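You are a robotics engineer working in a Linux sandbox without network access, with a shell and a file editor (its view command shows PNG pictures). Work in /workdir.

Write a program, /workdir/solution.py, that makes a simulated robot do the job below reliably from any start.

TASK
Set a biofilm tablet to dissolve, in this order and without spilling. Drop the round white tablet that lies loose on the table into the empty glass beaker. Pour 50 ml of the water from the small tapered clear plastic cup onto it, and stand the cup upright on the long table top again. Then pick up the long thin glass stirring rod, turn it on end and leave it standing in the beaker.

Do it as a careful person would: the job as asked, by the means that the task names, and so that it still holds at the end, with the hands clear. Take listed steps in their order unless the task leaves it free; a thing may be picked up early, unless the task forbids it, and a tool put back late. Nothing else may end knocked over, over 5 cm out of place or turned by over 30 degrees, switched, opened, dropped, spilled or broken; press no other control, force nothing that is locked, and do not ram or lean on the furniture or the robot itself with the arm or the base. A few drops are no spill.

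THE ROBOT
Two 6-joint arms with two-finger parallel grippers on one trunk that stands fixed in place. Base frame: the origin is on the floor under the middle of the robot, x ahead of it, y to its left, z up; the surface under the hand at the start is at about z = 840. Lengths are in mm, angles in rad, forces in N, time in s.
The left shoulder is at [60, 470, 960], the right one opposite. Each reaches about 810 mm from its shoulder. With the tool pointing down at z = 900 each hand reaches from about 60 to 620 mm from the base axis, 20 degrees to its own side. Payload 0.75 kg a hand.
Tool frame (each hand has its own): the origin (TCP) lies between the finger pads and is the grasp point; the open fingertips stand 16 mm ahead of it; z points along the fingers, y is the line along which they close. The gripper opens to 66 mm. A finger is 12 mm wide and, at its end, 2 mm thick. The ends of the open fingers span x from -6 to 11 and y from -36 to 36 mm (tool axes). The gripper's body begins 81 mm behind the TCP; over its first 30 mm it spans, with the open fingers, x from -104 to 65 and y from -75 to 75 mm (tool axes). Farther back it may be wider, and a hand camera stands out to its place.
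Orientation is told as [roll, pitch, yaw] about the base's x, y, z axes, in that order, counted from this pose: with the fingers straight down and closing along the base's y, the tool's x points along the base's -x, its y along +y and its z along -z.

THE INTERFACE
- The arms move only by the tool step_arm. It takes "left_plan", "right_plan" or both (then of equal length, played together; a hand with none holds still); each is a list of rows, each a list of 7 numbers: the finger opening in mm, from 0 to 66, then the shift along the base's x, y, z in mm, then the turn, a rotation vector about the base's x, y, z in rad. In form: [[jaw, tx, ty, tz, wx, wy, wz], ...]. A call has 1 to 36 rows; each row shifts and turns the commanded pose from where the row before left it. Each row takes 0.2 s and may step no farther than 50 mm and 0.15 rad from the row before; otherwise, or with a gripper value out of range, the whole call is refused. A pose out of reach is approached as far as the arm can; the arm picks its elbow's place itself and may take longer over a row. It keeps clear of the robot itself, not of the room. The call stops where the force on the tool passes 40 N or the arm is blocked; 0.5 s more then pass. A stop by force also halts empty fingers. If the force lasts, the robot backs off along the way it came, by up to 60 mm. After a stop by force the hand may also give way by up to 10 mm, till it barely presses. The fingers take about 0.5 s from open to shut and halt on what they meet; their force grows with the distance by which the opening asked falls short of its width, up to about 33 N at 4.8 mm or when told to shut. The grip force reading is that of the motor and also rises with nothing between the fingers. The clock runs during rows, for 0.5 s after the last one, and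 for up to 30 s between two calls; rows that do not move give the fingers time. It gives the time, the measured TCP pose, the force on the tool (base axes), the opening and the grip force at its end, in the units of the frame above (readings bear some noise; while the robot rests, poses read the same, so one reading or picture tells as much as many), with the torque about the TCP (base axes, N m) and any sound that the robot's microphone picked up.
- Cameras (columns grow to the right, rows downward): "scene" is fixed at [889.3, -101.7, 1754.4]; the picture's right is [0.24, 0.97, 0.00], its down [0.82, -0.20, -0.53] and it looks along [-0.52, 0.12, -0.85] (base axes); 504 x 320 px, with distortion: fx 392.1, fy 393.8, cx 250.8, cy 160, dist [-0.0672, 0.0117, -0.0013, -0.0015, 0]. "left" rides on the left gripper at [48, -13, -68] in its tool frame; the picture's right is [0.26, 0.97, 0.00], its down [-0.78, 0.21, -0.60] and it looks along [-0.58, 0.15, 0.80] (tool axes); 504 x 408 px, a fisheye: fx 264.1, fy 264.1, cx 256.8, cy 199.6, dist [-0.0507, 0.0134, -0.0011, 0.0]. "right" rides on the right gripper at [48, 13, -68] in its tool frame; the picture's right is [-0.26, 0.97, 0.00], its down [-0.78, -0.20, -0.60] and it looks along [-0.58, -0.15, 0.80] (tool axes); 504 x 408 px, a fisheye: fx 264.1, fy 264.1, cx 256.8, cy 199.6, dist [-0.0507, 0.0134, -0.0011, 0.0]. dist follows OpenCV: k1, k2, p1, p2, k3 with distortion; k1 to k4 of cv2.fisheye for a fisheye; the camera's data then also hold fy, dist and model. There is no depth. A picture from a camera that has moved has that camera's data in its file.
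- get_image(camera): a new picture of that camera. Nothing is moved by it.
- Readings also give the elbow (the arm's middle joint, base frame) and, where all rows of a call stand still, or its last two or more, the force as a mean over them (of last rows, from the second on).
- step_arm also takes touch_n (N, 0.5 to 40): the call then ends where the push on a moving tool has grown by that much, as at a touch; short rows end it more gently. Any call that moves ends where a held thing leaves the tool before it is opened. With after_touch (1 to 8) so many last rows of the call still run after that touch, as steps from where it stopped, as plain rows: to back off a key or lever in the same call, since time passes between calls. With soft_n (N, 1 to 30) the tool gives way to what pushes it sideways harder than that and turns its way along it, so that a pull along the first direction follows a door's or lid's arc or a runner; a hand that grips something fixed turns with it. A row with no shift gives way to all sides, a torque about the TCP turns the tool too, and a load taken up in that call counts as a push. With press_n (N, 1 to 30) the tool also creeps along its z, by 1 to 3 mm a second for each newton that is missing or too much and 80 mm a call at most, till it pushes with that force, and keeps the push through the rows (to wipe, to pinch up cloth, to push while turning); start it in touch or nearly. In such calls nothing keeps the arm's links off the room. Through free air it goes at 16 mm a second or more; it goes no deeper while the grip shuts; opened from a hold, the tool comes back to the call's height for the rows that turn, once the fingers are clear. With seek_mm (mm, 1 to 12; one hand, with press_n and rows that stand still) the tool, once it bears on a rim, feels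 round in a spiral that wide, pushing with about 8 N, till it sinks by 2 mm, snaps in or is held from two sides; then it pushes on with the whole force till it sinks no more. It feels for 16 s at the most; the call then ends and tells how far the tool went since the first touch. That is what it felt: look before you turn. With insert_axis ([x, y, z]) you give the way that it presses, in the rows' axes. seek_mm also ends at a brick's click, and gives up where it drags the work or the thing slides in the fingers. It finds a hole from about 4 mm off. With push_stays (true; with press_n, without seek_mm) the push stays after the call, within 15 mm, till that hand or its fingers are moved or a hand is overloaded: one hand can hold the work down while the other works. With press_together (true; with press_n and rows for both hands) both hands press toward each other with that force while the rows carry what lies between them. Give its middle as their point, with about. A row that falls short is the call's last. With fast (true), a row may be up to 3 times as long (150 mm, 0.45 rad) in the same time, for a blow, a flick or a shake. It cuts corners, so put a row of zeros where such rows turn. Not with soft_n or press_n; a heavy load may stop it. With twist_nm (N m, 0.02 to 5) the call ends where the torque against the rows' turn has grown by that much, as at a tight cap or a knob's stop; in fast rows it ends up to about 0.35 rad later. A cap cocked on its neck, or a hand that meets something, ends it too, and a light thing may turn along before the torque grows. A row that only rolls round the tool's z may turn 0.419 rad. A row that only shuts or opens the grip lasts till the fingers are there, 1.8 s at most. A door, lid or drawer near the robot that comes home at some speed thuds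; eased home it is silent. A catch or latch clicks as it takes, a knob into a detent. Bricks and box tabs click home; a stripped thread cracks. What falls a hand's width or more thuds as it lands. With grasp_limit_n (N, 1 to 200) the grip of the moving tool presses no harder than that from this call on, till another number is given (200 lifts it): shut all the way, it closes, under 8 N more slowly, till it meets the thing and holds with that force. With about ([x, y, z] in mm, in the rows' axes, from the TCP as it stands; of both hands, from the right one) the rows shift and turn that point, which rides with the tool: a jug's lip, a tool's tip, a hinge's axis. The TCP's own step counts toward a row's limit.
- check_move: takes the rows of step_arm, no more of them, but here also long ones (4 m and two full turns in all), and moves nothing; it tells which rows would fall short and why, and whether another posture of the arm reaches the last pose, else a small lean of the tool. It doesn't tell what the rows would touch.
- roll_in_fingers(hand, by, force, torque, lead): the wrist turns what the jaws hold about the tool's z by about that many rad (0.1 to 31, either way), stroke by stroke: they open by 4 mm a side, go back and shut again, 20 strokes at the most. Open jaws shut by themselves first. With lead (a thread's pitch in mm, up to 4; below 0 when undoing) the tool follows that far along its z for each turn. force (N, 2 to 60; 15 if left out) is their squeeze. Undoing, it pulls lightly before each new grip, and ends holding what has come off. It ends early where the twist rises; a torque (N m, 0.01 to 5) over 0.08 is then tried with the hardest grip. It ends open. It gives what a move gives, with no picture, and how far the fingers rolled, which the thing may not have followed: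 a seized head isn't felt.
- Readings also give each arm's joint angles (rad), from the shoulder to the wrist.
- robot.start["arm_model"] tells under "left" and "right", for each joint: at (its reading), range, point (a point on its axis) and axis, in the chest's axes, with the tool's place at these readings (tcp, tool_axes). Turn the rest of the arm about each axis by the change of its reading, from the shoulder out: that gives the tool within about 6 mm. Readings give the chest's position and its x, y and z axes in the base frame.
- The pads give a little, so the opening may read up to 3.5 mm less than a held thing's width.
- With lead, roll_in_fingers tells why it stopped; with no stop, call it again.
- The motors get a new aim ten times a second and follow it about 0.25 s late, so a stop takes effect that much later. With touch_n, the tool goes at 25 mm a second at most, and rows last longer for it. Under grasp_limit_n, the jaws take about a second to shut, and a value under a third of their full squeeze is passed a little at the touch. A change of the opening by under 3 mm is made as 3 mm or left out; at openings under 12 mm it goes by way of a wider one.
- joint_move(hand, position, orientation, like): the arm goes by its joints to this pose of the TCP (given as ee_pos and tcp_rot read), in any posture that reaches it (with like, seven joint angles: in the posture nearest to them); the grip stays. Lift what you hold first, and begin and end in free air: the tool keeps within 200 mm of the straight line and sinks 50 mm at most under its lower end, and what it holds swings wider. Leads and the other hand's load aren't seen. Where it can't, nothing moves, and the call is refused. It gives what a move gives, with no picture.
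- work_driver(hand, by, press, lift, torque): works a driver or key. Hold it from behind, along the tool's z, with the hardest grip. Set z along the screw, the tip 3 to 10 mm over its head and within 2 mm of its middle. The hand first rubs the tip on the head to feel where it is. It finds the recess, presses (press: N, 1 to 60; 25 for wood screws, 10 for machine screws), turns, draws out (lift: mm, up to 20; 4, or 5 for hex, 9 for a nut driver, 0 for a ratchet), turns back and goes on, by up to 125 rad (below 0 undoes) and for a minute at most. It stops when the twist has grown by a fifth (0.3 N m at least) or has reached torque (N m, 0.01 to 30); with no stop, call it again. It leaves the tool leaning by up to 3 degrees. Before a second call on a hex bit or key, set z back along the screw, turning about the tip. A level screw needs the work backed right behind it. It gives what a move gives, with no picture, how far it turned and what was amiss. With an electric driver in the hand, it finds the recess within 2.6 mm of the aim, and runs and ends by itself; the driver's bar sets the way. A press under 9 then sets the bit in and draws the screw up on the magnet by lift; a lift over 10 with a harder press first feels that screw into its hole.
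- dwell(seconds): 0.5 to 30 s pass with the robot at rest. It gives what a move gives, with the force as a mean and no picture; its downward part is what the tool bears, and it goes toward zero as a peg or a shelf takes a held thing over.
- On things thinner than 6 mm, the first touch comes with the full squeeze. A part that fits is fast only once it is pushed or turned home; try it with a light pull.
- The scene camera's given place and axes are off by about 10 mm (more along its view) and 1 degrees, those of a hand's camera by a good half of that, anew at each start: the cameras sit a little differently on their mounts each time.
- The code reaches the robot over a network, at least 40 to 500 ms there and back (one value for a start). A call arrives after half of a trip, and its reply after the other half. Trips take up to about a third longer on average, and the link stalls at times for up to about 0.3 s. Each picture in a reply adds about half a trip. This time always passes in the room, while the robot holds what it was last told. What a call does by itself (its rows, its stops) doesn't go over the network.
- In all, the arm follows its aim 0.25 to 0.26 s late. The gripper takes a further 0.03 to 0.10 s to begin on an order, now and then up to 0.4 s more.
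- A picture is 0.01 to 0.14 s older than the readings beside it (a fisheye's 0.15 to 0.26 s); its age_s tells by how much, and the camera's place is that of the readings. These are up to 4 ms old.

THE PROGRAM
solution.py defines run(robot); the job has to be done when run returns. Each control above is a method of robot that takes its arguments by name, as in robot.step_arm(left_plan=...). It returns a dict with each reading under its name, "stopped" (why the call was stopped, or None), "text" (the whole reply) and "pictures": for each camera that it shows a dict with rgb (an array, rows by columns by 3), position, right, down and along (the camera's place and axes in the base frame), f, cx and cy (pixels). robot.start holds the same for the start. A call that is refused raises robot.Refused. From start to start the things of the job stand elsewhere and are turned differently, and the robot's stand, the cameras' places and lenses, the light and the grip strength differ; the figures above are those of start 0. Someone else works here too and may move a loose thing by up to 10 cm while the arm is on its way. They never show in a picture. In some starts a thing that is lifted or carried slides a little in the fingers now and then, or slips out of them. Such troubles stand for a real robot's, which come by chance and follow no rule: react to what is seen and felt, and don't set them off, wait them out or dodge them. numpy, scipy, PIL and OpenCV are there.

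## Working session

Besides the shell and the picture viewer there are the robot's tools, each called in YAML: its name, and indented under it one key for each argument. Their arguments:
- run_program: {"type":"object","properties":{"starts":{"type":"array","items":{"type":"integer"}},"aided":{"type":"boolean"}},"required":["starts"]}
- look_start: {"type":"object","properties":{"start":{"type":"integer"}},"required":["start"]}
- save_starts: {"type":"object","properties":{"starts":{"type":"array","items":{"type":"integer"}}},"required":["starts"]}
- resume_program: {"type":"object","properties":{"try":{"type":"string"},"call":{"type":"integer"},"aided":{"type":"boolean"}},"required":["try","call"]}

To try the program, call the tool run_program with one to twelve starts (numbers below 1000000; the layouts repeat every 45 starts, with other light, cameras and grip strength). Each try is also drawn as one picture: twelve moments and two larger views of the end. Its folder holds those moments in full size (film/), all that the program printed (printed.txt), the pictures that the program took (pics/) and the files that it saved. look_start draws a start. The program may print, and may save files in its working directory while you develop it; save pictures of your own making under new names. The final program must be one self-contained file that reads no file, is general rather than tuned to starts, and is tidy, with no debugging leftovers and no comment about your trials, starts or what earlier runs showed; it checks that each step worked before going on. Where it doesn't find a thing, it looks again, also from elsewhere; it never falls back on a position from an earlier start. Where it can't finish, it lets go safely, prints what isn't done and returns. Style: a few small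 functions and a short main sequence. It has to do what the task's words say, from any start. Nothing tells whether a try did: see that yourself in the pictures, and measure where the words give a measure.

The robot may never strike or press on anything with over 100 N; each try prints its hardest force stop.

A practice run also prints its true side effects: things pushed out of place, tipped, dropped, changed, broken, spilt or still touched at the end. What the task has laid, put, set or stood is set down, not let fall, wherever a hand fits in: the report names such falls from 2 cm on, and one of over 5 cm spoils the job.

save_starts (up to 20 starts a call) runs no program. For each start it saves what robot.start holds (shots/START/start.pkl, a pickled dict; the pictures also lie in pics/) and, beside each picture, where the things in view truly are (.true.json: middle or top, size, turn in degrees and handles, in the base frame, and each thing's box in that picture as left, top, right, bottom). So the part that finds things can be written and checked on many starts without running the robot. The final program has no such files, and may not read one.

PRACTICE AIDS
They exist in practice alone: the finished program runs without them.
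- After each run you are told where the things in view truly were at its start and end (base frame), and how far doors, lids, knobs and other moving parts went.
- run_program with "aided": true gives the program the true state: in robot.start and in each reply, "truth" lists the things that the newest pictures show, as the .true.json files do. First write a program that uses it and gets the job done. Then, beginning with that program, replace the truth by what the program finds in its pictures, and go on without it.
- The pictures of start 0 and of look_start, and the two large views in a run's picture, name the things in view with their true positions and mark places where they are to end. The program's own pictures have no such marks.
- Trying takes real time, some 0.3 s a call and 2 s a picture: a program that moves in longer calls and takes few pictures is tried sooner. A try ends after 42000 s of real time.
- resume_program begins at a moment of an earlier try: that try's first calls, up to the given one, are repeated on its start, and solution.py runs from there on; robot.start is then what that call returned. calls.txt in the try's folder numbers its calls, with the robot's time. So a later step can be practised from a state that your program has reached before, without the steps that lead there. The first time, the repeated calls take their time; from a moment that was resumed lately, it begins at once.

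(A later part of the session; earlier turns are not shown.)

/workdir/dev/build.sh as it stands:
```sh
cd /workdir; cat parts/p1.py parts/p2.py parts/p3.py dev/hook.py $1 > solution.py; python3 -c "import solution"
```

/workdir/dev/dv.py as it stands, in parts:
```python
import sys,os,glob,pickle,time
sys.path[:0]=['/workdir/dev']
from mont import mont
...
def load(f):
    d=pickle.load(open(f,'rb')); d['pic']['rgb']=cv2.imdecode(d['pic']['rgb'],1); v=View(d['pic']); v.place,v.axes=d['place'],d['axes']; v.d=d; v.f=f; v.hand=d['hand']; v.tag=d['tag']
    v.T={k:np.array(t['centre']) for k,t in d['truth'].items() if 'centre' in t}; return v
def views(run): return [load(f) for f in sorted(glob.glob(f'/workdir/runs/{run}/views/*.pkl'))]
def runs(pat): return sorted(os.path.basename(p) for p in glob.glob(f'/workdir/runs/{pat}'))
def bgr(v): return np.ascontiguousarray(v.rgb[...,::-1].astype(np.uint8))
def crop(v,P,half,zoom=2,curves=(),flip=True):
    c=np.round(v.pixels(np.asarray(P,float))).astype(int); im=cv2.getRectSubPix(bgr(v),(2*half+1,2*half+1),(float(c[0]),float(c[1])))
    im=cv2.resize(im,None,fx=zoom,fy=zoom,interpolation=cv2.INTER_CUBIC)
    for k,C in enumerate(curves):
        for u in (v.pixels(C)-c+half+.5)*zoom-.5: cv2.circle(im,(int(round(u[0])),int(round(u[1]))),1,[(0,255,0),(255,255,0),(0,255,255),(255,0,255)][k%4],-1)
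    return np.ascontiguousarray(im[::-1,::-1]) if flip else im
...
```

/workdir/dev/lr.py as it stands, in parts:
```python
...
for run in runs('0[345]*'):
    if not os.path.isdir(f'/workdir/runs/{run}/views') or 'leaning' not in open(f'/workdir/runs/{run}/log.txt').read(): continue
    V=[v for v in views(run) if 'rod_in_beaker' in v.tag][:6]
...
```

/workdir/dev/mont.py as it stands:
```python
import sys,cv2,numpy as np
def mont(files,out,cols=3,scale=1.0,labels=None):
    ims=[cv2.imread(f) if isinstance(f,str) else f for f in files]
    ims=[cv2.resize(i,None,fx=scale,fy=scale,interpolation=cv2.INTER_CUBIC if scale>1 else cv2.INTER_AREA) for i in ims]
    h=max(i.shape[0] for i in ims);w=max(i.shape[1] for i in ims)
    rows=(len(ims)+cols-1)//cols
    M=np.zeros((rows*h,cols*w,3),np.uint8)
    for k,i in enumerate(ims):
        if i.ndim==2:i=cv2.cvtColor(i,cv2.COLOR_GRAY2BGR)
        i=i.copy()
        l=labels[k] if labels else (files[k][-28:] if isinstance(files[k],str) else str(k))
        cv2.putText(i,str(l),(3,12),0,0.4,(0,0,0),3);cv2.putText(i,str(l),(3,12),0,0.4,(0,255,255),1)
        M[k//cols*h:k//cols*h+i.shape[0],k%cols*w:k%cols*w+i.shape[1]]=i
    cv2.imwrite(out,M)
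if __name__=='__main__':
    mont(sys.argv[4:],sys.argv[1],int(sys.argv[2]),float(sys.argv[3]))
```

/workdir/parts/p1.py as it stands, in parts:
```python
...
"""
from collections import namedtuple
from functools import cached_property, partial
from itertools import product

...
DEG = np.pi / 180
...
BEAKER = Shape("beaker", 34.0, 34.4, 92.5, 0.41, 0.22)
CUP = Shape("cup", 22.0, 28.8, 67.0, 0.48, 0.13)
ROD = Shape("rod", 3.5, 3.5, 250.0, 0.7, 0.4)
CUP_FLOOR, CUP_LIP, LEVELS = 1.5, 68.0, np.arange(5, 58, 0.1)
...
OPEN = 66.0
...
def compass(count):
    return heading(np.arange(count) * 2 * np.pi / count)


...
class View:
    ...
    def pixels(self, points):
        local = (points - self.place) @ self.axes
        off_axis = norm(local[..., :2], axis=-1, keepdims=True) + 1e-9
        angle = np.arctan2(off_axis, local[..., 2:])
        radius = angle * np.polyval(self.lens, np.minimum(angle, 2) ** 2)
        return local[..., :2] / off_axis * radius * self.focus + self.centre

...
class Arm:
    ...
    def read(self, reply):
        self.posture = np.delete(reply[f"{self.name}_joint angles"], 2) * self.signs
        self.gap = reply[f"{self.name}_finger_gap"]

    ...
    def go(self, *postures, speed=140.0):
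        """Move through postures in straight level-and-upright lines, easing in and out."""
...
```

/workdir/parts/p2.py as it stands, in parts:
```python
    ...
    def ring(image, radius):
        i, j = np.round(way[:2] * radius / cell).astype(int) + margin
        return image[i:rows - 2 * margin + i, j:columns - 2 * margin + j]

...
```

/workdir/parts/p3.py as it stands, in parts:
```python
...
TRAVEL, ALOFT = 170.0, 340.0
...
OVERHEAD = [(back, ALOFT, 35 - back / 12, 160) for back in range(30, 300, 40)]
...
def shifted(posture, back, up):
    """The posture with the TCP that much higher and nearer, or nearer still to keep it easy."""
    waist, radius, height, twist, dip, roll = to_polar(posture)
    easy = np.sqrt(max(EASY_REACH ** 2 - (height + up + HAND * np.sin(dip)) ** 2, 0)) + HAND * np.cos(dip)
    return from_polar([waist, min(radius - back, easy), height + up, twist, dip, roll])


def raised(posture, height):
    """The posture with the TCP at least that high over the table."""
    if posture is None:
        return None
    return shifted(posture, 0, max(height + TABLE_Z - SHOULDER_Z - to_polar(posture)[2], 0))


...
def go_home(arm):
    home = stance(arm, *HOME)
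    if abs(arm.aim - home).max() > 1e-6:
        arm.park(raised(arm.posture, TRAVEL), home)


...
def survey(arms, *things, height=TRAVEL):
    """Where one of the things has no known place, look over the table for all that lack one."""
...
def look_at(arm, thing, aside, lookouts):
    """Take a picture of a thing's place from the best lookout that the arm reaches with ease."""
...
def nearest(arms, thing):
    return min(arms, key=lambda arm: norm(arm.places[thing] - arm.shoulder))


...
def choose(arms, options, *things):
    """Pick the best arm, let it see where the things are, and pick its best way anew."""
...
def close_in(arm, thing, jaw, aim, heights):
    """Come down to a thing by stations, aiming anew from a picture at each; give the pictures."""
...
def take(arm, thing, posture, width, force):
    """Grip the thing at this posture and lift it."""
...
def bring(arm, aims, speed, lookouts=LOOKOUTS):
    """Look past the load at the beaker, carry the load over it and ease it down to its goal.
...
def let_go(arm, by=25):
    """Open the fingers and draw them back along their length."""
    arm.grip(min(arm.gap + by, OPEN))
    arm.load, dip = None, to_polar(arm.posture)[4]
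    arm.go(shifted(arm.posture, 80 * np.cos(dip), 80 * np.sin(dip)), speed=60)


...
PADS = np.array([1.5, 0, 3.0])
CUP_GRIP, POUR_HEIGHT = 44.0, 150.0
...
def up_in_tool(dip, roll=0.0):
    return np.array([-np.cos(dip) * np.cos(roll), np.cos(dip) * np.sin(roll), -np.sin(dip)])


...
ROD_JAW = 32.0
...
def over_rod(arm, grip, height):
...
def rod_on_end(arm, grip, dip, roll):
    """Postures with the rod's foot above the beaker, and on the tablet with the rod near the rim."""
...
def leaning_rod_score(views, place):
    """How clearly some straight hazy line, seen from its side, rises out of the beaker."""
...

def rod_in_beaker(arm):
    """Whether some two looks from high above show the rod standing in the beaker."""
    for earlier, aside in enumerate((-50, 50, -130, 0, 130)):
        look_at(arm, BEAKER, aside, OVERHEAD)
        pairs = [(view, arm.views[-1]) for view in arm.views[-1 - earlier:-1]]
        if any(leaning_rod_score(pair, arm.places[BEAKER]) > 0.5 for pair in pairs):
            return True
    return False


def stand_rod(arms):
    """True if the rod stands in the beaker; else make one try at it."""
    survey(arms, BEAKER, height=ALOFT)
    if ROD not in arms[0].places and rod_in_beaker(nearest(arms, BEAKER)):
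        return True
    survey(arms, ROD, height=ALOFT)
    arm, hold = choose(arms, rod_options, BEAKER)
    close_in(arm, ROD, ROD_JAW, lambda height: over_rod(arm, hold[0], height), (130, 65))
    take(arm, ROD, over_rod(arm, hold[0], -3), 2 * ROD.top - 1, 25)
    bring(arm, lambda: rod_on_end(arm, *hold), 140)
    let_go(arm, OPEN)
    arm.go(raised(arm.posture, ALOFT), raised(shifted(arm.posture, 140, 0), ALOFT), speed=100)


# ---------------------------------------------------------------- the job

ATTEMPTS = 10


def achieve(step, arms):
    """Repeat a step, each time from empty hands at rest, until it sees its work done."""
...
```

```bash
cd /workdir && awk '$1>290' runs/049_start129/log.txt | cut -c1-200; rm -f v/*.png; python3 - <<'EOF'
import sys; sys.path.insert(0,'/workdir/dev')
from dv import *
V=[v for v in views('049_start129') if 'rod_in_beaker' in v.tag]
ims=[]
for v in V:
    P=v.d['places']['beaker']; im=crop(v,P+110*Z,200,1,[P+92*Z+34*compass(24)]); cv2.putText(im,v.f[-7:],(3,14),0,.5,(0,255,0)); ims.append(im)
while len(ims)<6: ims.append(ims[0]*0)
cv2.imwrite('v/a.png',np.vstack([np.hstack(ims[:3]),np.hstack(ims[3:])]))
EOF
```

```text
 291.6 find 28 cup [604.7 114.9] 0.73 [-0.4  1. ] close_in
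 295.0 find 29 cup [681.3 175.3] 0.35 [76.6 60.4] close_in
 295.0 find 29 cup [603.7 116.4] 0.30 [-1.   1.5] close_in
 295.0 fit_rim 28 cup [ 2.8 -2.4 -0.8] 0.68
 295.0 fit_rim 29 cup [ 3.6 -2.4 -1.2] 0.73
 295.0 water_in_cup 23.8 [(23.8, 0.93), (23.6, 0.81)]
 310.4 find 30 beaker [413.1  17.7] 0.74 [-0.1  0.7] locate
 310.4 choose rod_options right [[[0.7, 0.7, 0.0], 185, 12.0, 0.0], 12.0, 172.0]
 319.9 find 31 rod [ 547.1 -187.9] 0.78 [-2.3 -2. ] close_in
 323.9 find 32 rod [ 549.1 -185.7] 0.77 [2.1 2.2] close_in
 332.6 grip right 6.0 [6.7 2.2 9.7] tcp [ 512.8 -229.5  854.1]
 335.8    !! right ['stopped in row 9 (right hand): the held thing left the tool; the commanded pose is now the measured one'] [ 27.3  24.   76.7   2.5  65.6 -20.4] [2.  1.5 1.3]
 335.8 TROUBLE the right arm stopped: stopped in row 9 (right hand): the held thing left the tool; the commanded pose is now the measured one
 335.8    lag 76 [ 27.5  20.2  68.6   2.8  74.3 -20.7] [ 27.3  24.   76.7   2.5  65.6 -20.4]
 364.0 leaning_rod_score 0.39
 368.3 leaning_rod_score 0.28
 368.3 leaning_rod_score 0.21
 372.4 leaning_rod_score 0.35
 372.4 leaning_rod_score 0.50
 372.4 rod_in_beaker True
```

View /workdir/v/a.png

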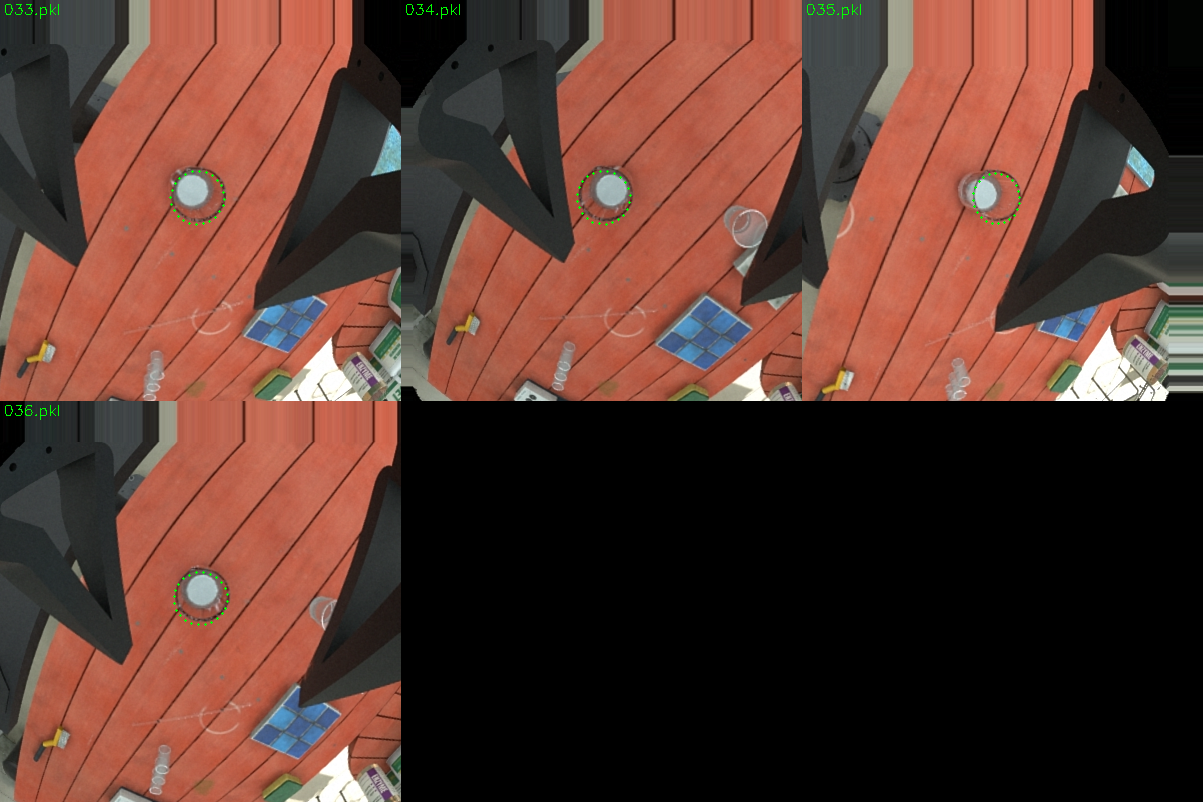

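```bash
cd /workdir && python3 - <<'EOF'
import sys; sys.path.insert(0,'/workdir/dev')
from dv import *
for run in runs('04[89]*'):
    V=[v for v in views(run) if 'rod_in_beaker' in v.tag]
    P=V[0].d['places']['beaker']
    G=[V] if len(V)<6 else [V[:5],V[5:]]
    for g in G: print(run,[round(float(leaning_rod_score(g[:n],g[0].d['places']['beaker'])),2) for n in range(2,len(g)+1)])
EOF
```

```text
048_start119 [0.76]
048_start121 [0.73]
048_start123 [0.76]
048_start124 [0.74]
048_start126 [0.73]
048_start127 [0.71]
049_start128 [0.81]
049_start129 [0.39, 0.23, 0.22]
049_start130 [0.34, 0.34, 0.23, 0.18]
049_start130 [0.81]
049_start131 [0.77]
049_start135 [0.68]
049_start153 [0.77]
```

```bash
cd /workdir && python3 - <<'EOF'
s=open('parts/p3.py').read()
old=s[s.index('def rod_in_beaker('):s.index('# ---------------------------------------------------------------- the job')]
new='''def rod_in_beaker(arm):
    """Whether two or more looks from high above show the rod standing in the beaker."""
    for count, aside in enumerate((-50, 50, -130, 0, 130), 1):
        look_at(arm, BEAKER, aside, OVERHEAD)
        if count > 1 and leaning_rod_score(arm.views[-count:], arm.places[BEAKER]) > 0.55:
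            return True
    return False


def put_rod_in(arms):
    arm, hold = choose(arms, rod_options, BEAKER)
    close_in(arm, ROD, ROD_JAW, lambda height: over_rod(arm, hold[0], height), (130, 65))
    take(arm, ROD, over_rod(arm, hold[0], -3), 2 * ROD.top - 1, 25)
    bring(arm, lambda: rod_on_end(arm, *hold), 140)
    let_go(arm, OPEN)
    arm.go(raised(arm.posture, ALOFT), raised(shifted(arm.posture, 140, 0), ALOFT), speed=100)
    go_home(arm)


def stand_rod(arms):
    """Make one try if the rod lies on the table; True if it then stands in the beaker."""
    survey(arms, BEAKER, height=ALOFT)
    with suppress(Trouble):
        survey(arms, ROD, height=ALOFT)
    if ROD in arms[0].places:
        put_rod_in(arms)
    return rod_in_beaker(nearest(arms, BEAKER))


'''
s=s.replace(old,new); open('parts/p3.py','w').write(s)
s=open('parts/p1.py').read()
s=s.replace("from collections import namedtuple\n","from collections import namedtuple\nfrom contextlib import suppress\n"); open('parts/p1.py','w').write(s)
EOF
sh dev/build.sh dev/none.py
for f in runs/0[345]*/log.txt; do awk -v f=$(basename $(dirname $f)) '$2=="find" && $4=="rod" && $NF=="survey" {s[$1]=s[$1] " " $(NF-1)} END{o=""; for(t in s) o=o " [" t ":" s[t] "]"; if(o!="") print f o}' $f; done | cut -c1-200; awk '$1>260' runs/049_start130/log.txt | cut -c1-160
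```

```text
030_start13 [80.9: 0.93 0.98]
030_start2 [88.3: 0.90 0.95]
030_start27 [88.3: 0.84 0.97]
030_start9 [85.1: 0.95 0.97]
033_start13 [80.8: 0.94 0.98]
033_start25 [78.0: 0.96 0.98]
033_start42 [90.2: 0.97 0.98]
033_start43 [92.6: 0.77 0.98]
034_start56 [88.2: 0.84 1.00]
034_start60 [87.1: 0.55 0.98]
034_start64 [83.5: 0.66 0.97]
034_start75 [82.7: 0.99 1.00]
034_start77 [77.5: 0.98 0.97] [392.9: 0.98 0.95]
034_start80 [82.1: 0.85 0.98]
046_start107 [89.8: 0.81 0.97]
046_start112 [84.3: 0.81 0.99]
046_start118 [81.0: 0.98 0.98]
046_start120 [83.1: 0.97 0.99]
046_start139 [81.1: 0.97 0.99]
046_start142 [80.2: 0.95 0.94]
047_start100 [76.1: 0.55 0.97]
047_start102 [88.4: 0.56 0.99]
047_start108 [959.1: 0.53 0.38] [1356.9: 0.49 0.43] [659.7: 0.46 0.37] [79.7: 0.51 0.92] [759.5: 0.48 0.46] [1257.3: 0.51 0.38] [1058.2: 0.51 0.39] [859.3: 0.52 0.37] [560.3: 0.56 0.37] [1157.4: 0.52 
047_start111 [86.1: 0.98 0.98]
047_start113 [89.5: 0.98 0.98]
047_start116 [421.7: 0.45 0.99] [79.7: 0.43 0.97]
048_start119 [73.6: 0.52 0.76]
048_start121 [81.2: 0.84 1.00]
048_start123 [90.1: 0.92 0.98]
048_start124 [78.3: 0.51 0.97]
048_start126 [76.8: 0.60 0.99]
048_start127 [80.7: 0.83 0.93]
049_start128 [81.7: 0.59 0.92]
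049_start129 [93.0: 0.74 0.79]
049_start130 [434.0: 0.65 0.93] [81.6: 0.50 0.95]
049_start131 [75.6: 0.99 0.99]
049_start135 [90.3: 0.84 0.95]
049_start153 [82.4: 0.54 0.92]
 272.8 find 30 beaker [ 562.6 -121.8] 0.61 [-2.4 -4.6] locate
 272.8 choose rod_options right [[[0.9, 0.5, 0.0], 185, 12.0, 0.0], 12.0, -172.0]
 280.9 find 31 rod [ 529.9 -270. ] 0.88 [-2.7 -5.2] close_in
 284.4 find 32 rod [ 532.3 -268.1] 0.92 [2.4 1.9] close_in
 292.7 grip right 0.0 [-11.3  -4.4   2.4] tcp [ 485.2 -293.9  854.9]
 292.7 TROUBLE the fingers missed the rod
 310.4 find 33 beaker [ 563.1 -123. ] 0.60 [ 0.5 -1.2] locate
 310.4 choose rod_options right [[[0.9, 0.5, 0.0], 185, 12.0, 0.0], 12.0, -172.0]
 318.5 find 34 rod [ 503.2 -218.7] 0.64 [-29.1  49.4] close_in
 318.5 TROUBLE things are not where they were around the rod
 339.5 leaning_rod_score 0.34
 343.3 leaning_rod_score 0.24
 343.3 leaning_rod_score 0.38
 346.8 leaning_rod_score 0.28
 346.8 leaning_rod_score 0.36
 346.8 leaning_rod_score 0.26
 350.5 leaning_rod_score 0.29
 350.5 leaning_rod_score 0.36
 350.5 leaning_rod_score 0.48
 350.5 leaning_rod_score 0.24
 350.5 rod_in_beaker False
 434.0 find 45 tablet [ 568.  -116.8] 0.43  survey
 434.0 find 51 tablet [ 566.3 -123.8] 0.54  survey
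 434.0 find 45 rod [ 532.6 -192.1] 0.65  survey
 434.0 find 51 rod [ 530.5 -203.9] 0.93  survey
 444.6 find 52 beaker [ 562.1 -122.6] 0.67 [-1.   0.4] locate
 444.6 choose rod_options right [[[0.9, 0.5, 0.0], 185, 12.0, 0.0], 12.0, -172.0]
 452.1 find 53 rod [ 529.2 -203.6] 0.91 [-1.4  0.3] close_in
 452.1 find 53 cup [456.3 -31.6] 0.85 [1.6 4.1] <genexpr>
 455.5 find 54 rod [ 529.8 -202.7] 0.94 [0.6 0.9] close_in
 464.1 grip right 5.7 [-1.2  1.3  5.5] tcp [ 479.6 -228.3  854.4]
 471.3 find 55 beaker [ 562.4 -122.3] 0.66 [1.3 2.7] locate
 482.2    lag 31 [  31.7    8.1   88.9    0.     2.9 -168. ] [  32.    10.6   89.3   -5.8    3.  -162.5]
 490.4 fit_rim 56 beaker [ 0.2 -3.  -2.4] 0.65
 500.5    lag 11 [  31.3  -33.5  126.5   -0.     7.2 -168.1] [  30.6  -32.2  126.7    7.7    7.2 -175.9]
 526.1 leaning_rod_score 0.81
 526.1 rod_in_beaker True
```

```bash
cd /workdir && sed -i 's/^ROD = Shape("rod", 3.5, 3.5, 250.0, 0.7, 0.4)/ROD = Shape("rod", 3.5, 3.5, 250.0, 0.66, 0.4)/' parts/p1.py && sh dev/build.sh dev/none.py
```

```text
(no output)
```

run_program:
  starts: [129,136,138,140,141,143]

```text
start 129: the program ran to its end; ended at 445 s after 151 calls; force stops 0; side effects: none; picture: runs/050_start129/film.png
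truly, at the start (base frame, mm): pool tablet middle [425.0, 303.0, 850.0], turned -14.0 degrees; lab beaker middle [417.0, 15.0, 887.0], turned -35.0 degrees; dosing cup middle [614.0, 110.0, 874.0], turned 179.0 degrees; patio table top [590.0, -100.0, 840.0], turned -90.0 degrees; stirring rod middle [555.0, -192.0, 843.0], turned -134.0 degrees; sample cell middle [550.0, -317.0, 872.0], turned -90.0 degrees
truly, at the end (base frame, mm): lab beaker middle [417.0, 15.0, 887.0], turned -35.0 degrees; dosing cup middle [615.0, 109.0, 874.0], turned -173.0 degrees; patio table top [590.0, -100.0, 840.0], turned -90.0 degrees; stirring rod middle [378.0, -8.0, 959.0], turned -153.0 degrees; grout brush middle [314.0, -509.0, 848.0], turned -90.0 degrees; biofilm spray trigger middle [560.0, -673.0, 1065.0], turned to -0.0 degrees (shut 0.0, open 20.0); power key middle [560.0, -532.0, 878.0], slid to -0.0 (shut 0.0, open 2.0); sample cell middle [562.0, -355.0, 872.0], turned -90.0 degrees; sample cell middle [574.0, -393.0, 872.0], turned -90.0 degrees; zero key middle [560.0, -560.0, 878.0], slid to -0.0 (shut 0.0, open 2.0); sample cell middle [550.0, -317.0, 872.0], turned -90.0 degrees; read key middle [560.0, -588.0, 878.0], slid to -0.0 (shut 0.0, open 2.0); turbidity meter middle [610.0, -560.0, 858.0], turned -90.0 degrees; biofilm spray middle [560.0, -710.0, 975.0], turned -90.0 degrees; meter hood middle [657.0, -560.0, 904.0], turned to -0.0 degrees (shut 0.0, open 105.0)
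truly, parts that move: biofilm spray trigger turns from 0 (shut) to 20 (open) degrees: -0 at the start, -0 to -0 on the way, -0 at the end; power key slides from 0 (shut) to 2 (open) mm: -0 at the start, -0 to -0 on the way, -0 at the end; zero key slides from 0 (shut) to 2 (open) mm: -0 at the start, -0 to -0 on the way, -0 at the end; read key slides from 0 (shut) to 2 (open) mm: -0 at the start, -0 to -0 on the way, -0 at the end; meter hood turns from 0 (shut) to 105 (open) degrees: -0 at the start, -0 to -0 on the way, -0 at the end
Trouble: things are not where they were around the tablet.
Poured 52 ml.
Done.

start 136: the program ran to its end; ended at 373 s after 141 calls; force stops 0; side effects: none; picture: runs/050_start136/film.png
truly, at the start (base frame, mm): pool tablet middle [264.0, 276.0, 850.0], turned 11.0 degrees; lab beaker middle [508.0, 11.0, 887.0], turned 130.0 degrees; dosing cup middle [515.0, 321.0, 874.0], turned 172.0 degrees; patio table top [590.0, -350.0, 840.0], turned -90.0 degrees; stirring rod middle [523.0, -146.0, 843.0], turned 165.0 degrees; sample cell middle [550.0, -256.0, 872.0], turned -90.0 degrees; sample cell middle [562.0, -294.0, 872.0], turned -90.0 degrees
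truly, at the end (base frame, mm): lab beaker middle [507.0, 10.0, 887.0], turned 126.0 degrees; dosing cup middle [510.0, 322.0, 874.0], turned 176.0 degrees; patio table top [590.0, -350.0, 840.0], turned -90.0 degrees; stirring rod middle [485.0, -33.0, 961.0], turned -115.0 degrees; sample cell middle [574.0, -332.0, 872.0], turned -90.0 degrees; sample cell middle [562.0, -294.0, 872.0], turned -90.0 degrees; sample cell middle [550.0, -256.0, 872.0], turned -90.0 degrees; grout brush middle [314.0, -759.0, 848.0], turned -90.0 degrees
Poured 54 ml.
Done.

start 138: the program ran to its end; ended at 483 s after 180 calls; force stops 0; side effects: none; picture: runs/050_start138/film.png
truly, at the start (base frame, mm): pool tablet middle [274.0, 26.0, 850.0], turned 13.0 degrees; lab beaker middle [514.0, 68.0, 887.0], turned 75.0 degrees; dosing cup middle [509.0, 223.0, 874.0], turned -6.0 degrees; patio table top [590.0, -250.0, 840.0], turned -90.0 degrees; stirring rod middle [314.0, -252.0, 843.0], turned -130.0 degrees; sample cell middle [439.0, -330.0, 872.0], turned -90.0 degrees; sample cell middle [451.0, -368.0, 872.0], turned -90.0 degrees; sample cell middle [463.0, -406.0, 872.0], turned -90.0 degrees
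truly, at the end (base frame, mm): lab beaker middle [514.0, 68.0, 887.0], turned 75.0 degrees; dosing cup middle [508.0, 222.0, 874.0], turned -7.0 degrees; patio table top [590.0, -250.0, 840.0], turned -90.0 degrees; stirring rod middle [476.0, 100.0, 961.0], turned -41.0 degrees; sample cell middle [463.0, -406.0, 872.0], turned -90.0 degrees; sample cell middle [451.0, -368.0, 872.0], turned -90.0 degrees; sample cell middle [439.0, -330.0, 872.0], turned -90.0 degrees; grout brush middle [314.0, -659.0, 848.0], turned -90.0 degrees; power key middle [560.0, -682.0, 878.0], slid to -0.0 (shut 0.0, open 2.0); zero key middle [560.0, -710.0, 878.0], slid to -0.0 (shut 0.0, open 2.0); read key middle [560.0, -738.0, 878.0], slid to -0.0 (shut 0.0, open 2.0); biofilm spray trigger middle [560.0, -823.0, 1065.0], turned to -0.0 degrees (shut 0.0, open 20.0)
truly, parts that move: biofilm spray trigger turns from 0 (shut) to 20 (open) degrees: -0 at the start, -0 to -0 on the way, -0 at the end; power key slides from 0 (shut) to 2 (open) mm: -0 at the start, -0 to -0 on the way, -0 at the end; zero key slides from 0 (shut) to 2 (open) mm: -0 at the start, -0 to -0 on the way, -0 at the end; read key slides from 0 (shut) to 2 (open) mm: -0 at the start, -0 to -0 on the way, -0 at the end
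Poured 50 ml.
Trouble: things are not where they were around the rod.
Trouble: the right arm stopped: it fell short.
Done.

start 140: the program ran to its end; ended at 358 s after 140 calls; force stops 0; side effects: none; picture: runs/050_start140/film.png
truly, at the start (base frame, mm): pool tablet middle [342.0, 122.0, 850.0], turned 34.0 degrees; lab beaker middle [483.0, 162.0, 887.0], turned 27.0 degrees; dosing cup middle [543.0, 318.0, 874.0], turned -117.0 degrees; patio table top [590.0, -250.0, 840.0], turned -90.0 degrees; stirring rod middle [380.0, -113.0, 843.0], turned -125.0 degrees; sample cell middle [550.0, -278.0, 872.0], turned -90.0 degrees
truly, at the end (base frame, mm): lab beaker middle [483.0, 162.0, 887.0], turned 27.0 degrees; dosing cup middle [544.0, 317.0, 874.0], turned -117.0 degrees; patio table top [590.0, -250.0, 840.0], turned -90.0 degrees; stirring rod middle [442.0, 139.0, 958.0], turned -150.0 degrees; grout brush middle [314.0, -659.0, 848.0], turned -90.0 degrees; sample cell middle [574.0, -354.0, 872.0], turned -90.0 degrees; sample cell middle [562.0, -316.0, 872.0], turned -90.0 degrees; sample cell middle [550.0, -278.0, 872.0], turned -90.0 degrees; power key middle [560.0, -682.0, 878.0], slid to -0.0 (shut 0.0, open 2.0); zero key middle [560.0, -710.0, 878.0], slid to -0.0 (shut 0.0, open 2.0); read key middle [560.0, -738.0, 878.0], slid to -0.0 (shut 0.0, open 2.0); biofilm spray trigger middle [560.0, -823.0, 1065.0], turned to -0.0 degrees (shut 0.0, open 20.0)
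truly, parts that move: biofilm spray trigger turns from 0 (shut) to 20 (open) degrees: -0 at the start, -0 to -0 on the way, -0 at the end; power key slides from 0 (shut) to 2 (open) mm: -0 at the start, -0 to -0 on the way, -0 at the end; zero key slides from 0 (shut) to 2 (open) mm: -0 at the start, -0 to -0 on the way, -0 at the end; read key slides from 0 (shut) to 2 (open) mm: -0 at the start, -0 to -0 on the way, -0 at the end
Poured 51 ml.
Done.

start 141: the program ran to its end; ended at 594 s after 206 calls; force stops 0; side effects: none; picture: runs/050_start141/film.png
truly, at the start (base frame, mm): pool tablet middle [401.0, 38.0, 850.0], turned -135.0 degrees; lab beaker middle [604.0, -68.0, 887.0], turned -34.0 degrees; dosing cup middle [585.0, 131.0, 874.0], turned 34.0 degrees; patio table top [590.0, -350.0, 840.0], turned -90.0 degrees; stirring rod middle [459.0, -391.0, 843.0], turned -19.0 degrees; cleaning cloth middle [703.0, 433.0, 843.0], its own corners [[610.0, 530.0, 843.0], [604.0, 346.0, 843.0], [790.0, 339.0, 843.0], [795.0, 523.0, 843.0]], 100% lying open
truly, at the end (base frame, mm): lab beaker middle [604.0, -70.0, 887.0], turned -38.0 degrees; dosing cup middle [347.0, -36.0, 874.0], turned 11.0 degrees; patio table top [590.0, -350.0, 840.0], turned -90.0 degrees; stirring rod middle [589.0, -117.0, 963.0], turned -119.0 degrees; sample cell middle [550.0, -462.0, 872.0], turned -90.0 degrees; sample cell middle [562.0, -500.0, 872.0], turned -90.0 degrees; sample cell middle [574.0, -538.0, 872.0], turned -90.0 degrees; grout brush middle [314.0, -759.0, 848.0], turned -90.0 degrees
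truly, parts that move: power key slides from 0 (shut) to 2 (open) mm: -0 at the start, -0 to -0 on the way, -0 at the end; meter hood turns from 0 (shut) to 105 (open) degrees: -0 at the start, -0 to -0 on the way, -0 at the end
Trouble: things are not where they were around the tablet.
Poured 50 ml.
Done.

start 143: the program ran to its end; ended at 430 s after 139 calls; force stops 0; side effects: none; picture: runs/050_start143/film.png
truly, at the start (base frame, mm): pool tablet middle [481.0, -28.0, 850.0], turned -92.0 degrees; lab beaker middle [559.0, -109.0, 887.0], turned -83.0 degrees; dosing cup middle [461.0, 64.0, 874.0], turned 51.0 degrees; patio table top [590.0, -300.0, 840.0], turned -90.0 degrees; stirring rod middle [345.0, -227.0, 843.0], turned -47.0 degrees; sample cell middle [550.0, -428.0, 872.0], turned -90.0 degrees; sample cell middle [562.0, -466.0, 872.0], turned -90.0 degrees; cleaning cloth middle [703.0, 483.0, 843.0], its own corners [[610.0, 580.0, 843.0], [605.0, 396.0, 843.0], [790.0, 389.0, 843.0], [796.0, 573.0, 843.0]], 100% lying open; sample cell middle [574.0, -504.0, 872.0], turned -90.0 degrees
truly, at the end (base frame, mm): pool tablet middle [554.0, -115.0, 854.0], turned -96.0 degrees; lab beaker middle [558.0, -110.0, 887.0], turned -83.0 degrees; dosing cup middle [461.0, 62.0, 874.0], turned 44.0 degrees; patio table top [590.0, -300.0, 840.0], turned -90.0 degrees; stirring rod middle [534.0, -69.0, 961.0], turned 119.0 degrees; sample cell middle [550.0, -428.0, 872.0], turned -90.0 degrees; sample cell middle [562.0, -466.0, 872.0], turned -90.0 degrees; sample cell middle [574.0, -504.0, 872.0], turned -90.0 degrees; grout brush middle [314.0, -709.0, 848.0], turned -90.0 degrees; power key middle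 [560.0, -732.0, 878.0], slid to -0.0 (shut 0.0, open 2.0)
truly, parts that move: power key slides from 0 (shut) to 2 (open) mm: -0 at the start, -0 to -0 on the way, -0 at the end
Poured 49 ml.
Done.
```

```bash
cd /workdir && awk '$1>270' runs/050_start138/log.txt | cut -c1-220; echo; grep -vE "^ *[0-9.]+ (find|fit_rim)" runs/050_start141/log.txt | cut -c1-200; grep -hE "water_in_cup|tip_cup h" runs/050_start136/log.txt
```

```text
 279.8 find 31 rod [ 320.9 -238.3] 0.95 [-15.2 -14.6] close_in
 279.8 TROUBLE things are not where they were around the rod
 300.4 find 32 beaker [506.3  69. ] 0.52 [-0.2  0.7] locate
 300.4 choose rod_options right [[[-0.6, -0.8, -0.0], 185, 12.0, 0.0], 12.0, 172.0]
 314.9 find 33 rod [ 320.6 -239.3] 0.94 [-0.3 -1. ] close_in
 318.1 find 34 rod [ 321.5 -238.8] 0.93 [0.9 0.5] close_in
 325.5 grip right 5.9 [-6.7 -6.4  2.5] tcp [ 358.5 -195.2  853.5]
 339.8 find 35 beaker [507.   69.7] 0.56 [0.7 0.7] locate
 360.9 fit_rim 36 beaker [ 1.2 -1.  -3.6] 0.53
 363.6    !! right ["right hand out of reach, approached as far as the arm can: row 1 (row 1: the arm can't take that pose from this posture; short by 0.0 mm and 0.087 rad)"] [ 52.5  30.4  77.3  -0.2  -8.6 170.5] [3.7 6.
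 373.1    !! right ['right hand out of reach, approached as far as the arm can: row 7 (row 7: joint 6 at its end (1 is at the shoulder); short by 9.0 mm and 0.052 rad)'] [ 45.6 -21.2 122.8 -24.8  -5.4 173.3] [ 4.1  3.7 -
 373.1 TROUBLE the right arm stopped: it fell short
 373.1    lag 237 [ 16.1 -21.1  98.5  -0.8  80.   41.3] [ 45.6 -21.2 122.8 -24.8  -5.4 173.3]
 451.6 find 42 rod [587. 263.] 0.37  survey
 451.6 find 48 rod [ 409.5 -241. ] 0.51  survey
 451.6 find 42 tablet [510.3  77.3] 0.53  survey
 451.6 find 48 tablet [511.2  66. ] 0.49  survey
 451.6 TROUBLE the rod is nowhere to be seen
 471.2 leaning_rod_score 0.81
 471.2 rod_in_beaker True

 103.0 tablet_in_beaker False
 110.0 choose tablet_options right [50.0, 0.0, 50.0]
 121.1 TROUBLE things are not where they were around the tablet
 136.3 tablet_in_beaker False
 143.5 choose tablet_options right [50.0, 0.0, 50.0]
 162.5 grip right 48.5 [-1.8 -1.   4.5] tcp [386.   84.1 858.7]
 197.5 tablet_in_beaker True
 226.9 water_in_cup 71.6 [(70.7, 0.56), (72.0, 0.81)]
 235.5 grip left 53.0 [ 16.5 -10.1   0.1] tcp [577.2 130.9 886.9]
 274.9 choose pour_options right 40.0
 286.4 water_in_cup 74.0 [(75.1, 0.6), (72.9, 0.96)]
 295.6 grip right 53.3 [-4.9 -5.4  5.6] tcp [339.1 -45.  887.7]
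 323.6 tip_cup holds 74.0 keep 24.0 peak 71.3
 364.6 choose pour_options right 40.0
 376.1 water_in_cup 38.1 [(38.8, 0.71), (37.7, 0.9)]
 384.8 grip right 52.0 [-5.7 -7.   2.1] tcp [339.2 -41.2 886.7]
 422.1 tip_cup holds 38.1 keep 24.0 peak 71.3
 456.8 choose pour_options right 40.0
 468.3 water_in_cup 24.2 [(24.2, 0.78), (24.2, 0.85)]
 483.1 choose rod_options right [[[-0.9, 0.3, 0.0], 185, 12.0, 0.0], 12.0, -172.0]
 511.2 grip right 5.9 [ 8.5 -0.3 10.1] tcp [ 504.9 -407.8  854.9]
 554.3    lag 12 [  32.7  -23.2  119.4   -0.     3.4 -165.8] [  33.   -21.6  119.3   -7.7    3.1 -158.1]
 580.4 leaning_rod_score 0.78
 580.4 rod_in_beaker True
 181.7 water_in_cup 82.4 [(82.9, 0.79), (82.2, 0.96)]
 220.1 tip_cup holds 82.4 keep 32.4 peak 67.3
 267.0 water_in_cup 28.8 [(28.4, 0.87), (29.2, 0.88)]
```

```bash
cd /workdir && rm -f v/*.png; python3 - <<'EOF'
import sys; sys.path.insert(0,'/workdir/dev')
from dv import *
ims=[]
for run,dips in [('050_start141',[40,40]),('050_start136',[None])]:
    V=views(run)
    for v in V:
        if 'tip_cup' in v.tag:
            place,axes=v.d['tool']; dip=40*DEG if dips[0] else float(open(f'runs/{run}/log.txt').read().split('choose pour_options')[1].split()[1])*DEG
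            ax=up_in_tool(dip); e1=np.cross(Y,ax); ring=lambda h,r:place+(PADS+(h-CUP_GRIP)*ax+r*(compass(36)[:,:1]*e1+compass(36)[:,1:2]*Y))@axes.T
            im=bgr(v)
            for C in (ring(67,28.8),ring(0,22)):
                for u in v.pixels(C): cv2.circle(im,(int(round(u[0])),int(round(u[1]))),1,(0,255,0),-1)
            im=np.ascontiguousarray(im[::-1,::-1]); cv2.putText(im,run+v.f[-8:-4]+' '+v.tag[0],(3,14),0,.5,(0,255,0)); ims.append(im[:,40:-40])
print(len(ims))
cv2.imwrite('v/a.png',np.vstack([np.hstack(ims[0:6:2]),np.hstack(ims[1:6:2])]))
EOF
```

```text
6
```

View /workdir/v/a.png

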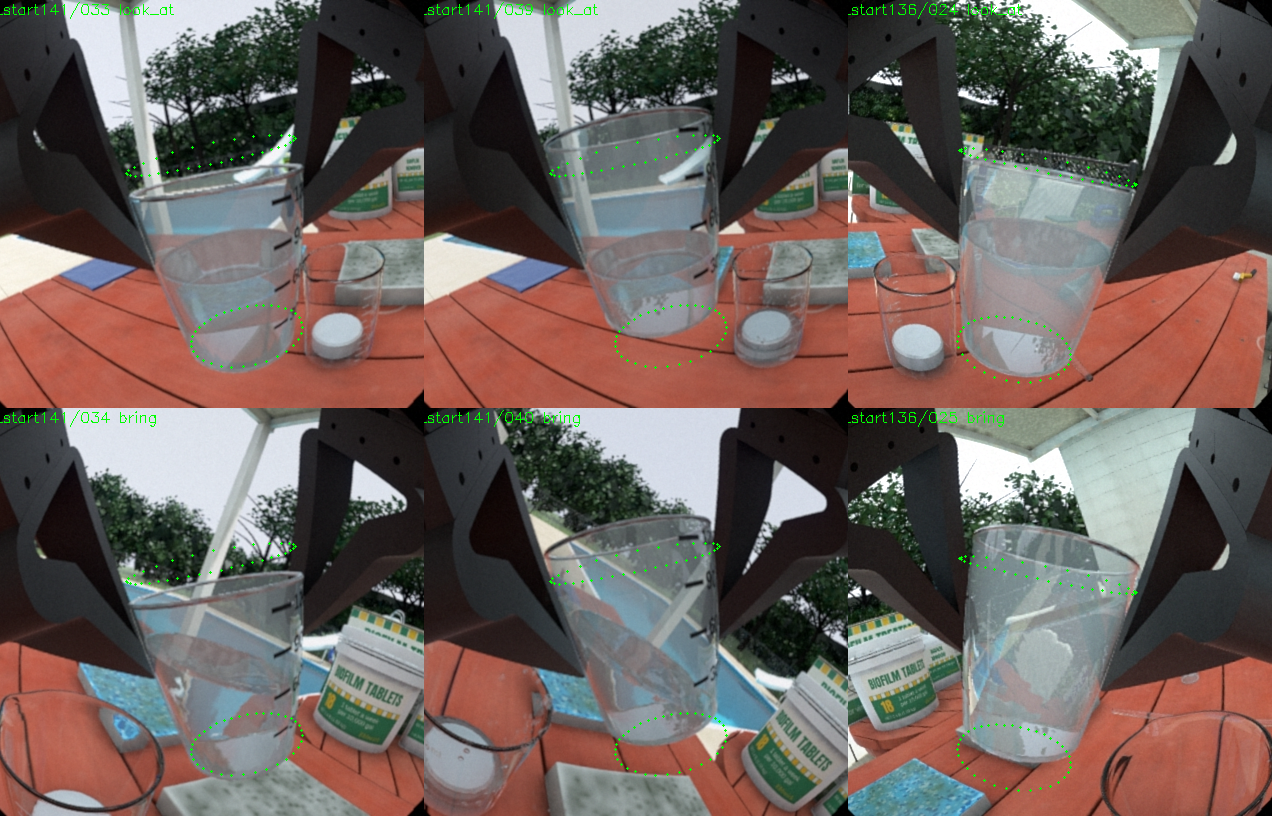

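```bash
cd /workdir && cat > dev/held.py <<'EOF'
import sys,re; sys.path.insert(0,'/workdir/dev')
from dv import *
data=[]
for run in runs('0[345]*'):
    if not os.path.isdir(f'/workdir/runs/{run}/views'): continue
    log=open(f'/workdir/runs/{run}/log.txt').read().split('\n')
    V=None; dip=None
    for i,l in enumerate(log):
        w=l.split()
        if 'choose pour_options' in l: dip=float(w[-1])
        if len(w)>2 and w[1]=='tip_cup':
            V=V or views(run); t=float(w[0])
            aft=[x.split() for x in log[i:] if 'water_in_cup' in x]
            if not aft: continue
            b=[v for v in V if v.d['t']<t and v.tag[:2]==['bring','tip_cup']][-1]
            a=[v for v in V if v.d['t']<t and v.tag[0]=='look_at' and 'tip_cup' in v.tag][-1]
            data.append(dict(run=run,dip=dip,holds=float(w[3]),keep=float(w[5]),peak=float(w[7]),left=float(aft[0][2]),a=a.f,b=b.f))
pickle.dump(data,open('/tmp/held.pkl','wb')); print(len(data))
ims=[]
for d in data[-12:]:
    v=load(d['b']); im=np.ascontiguousarray(bgr(v)[::-1,::-1][70:390,92:412]); cv2.putText(im,'%s %.1f'%(d['run'],d['left']-d['keep']),(3,14),0,.5,(0,255,0)); ims.append(im)
cv2.imwrite('v/a.png',np.vstack([np.hstack(ims[k:k+4]) for k in (0,4,8)]))
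EOF
rm -f v/*.png; python3 dev/held.py
```

```text
44
```

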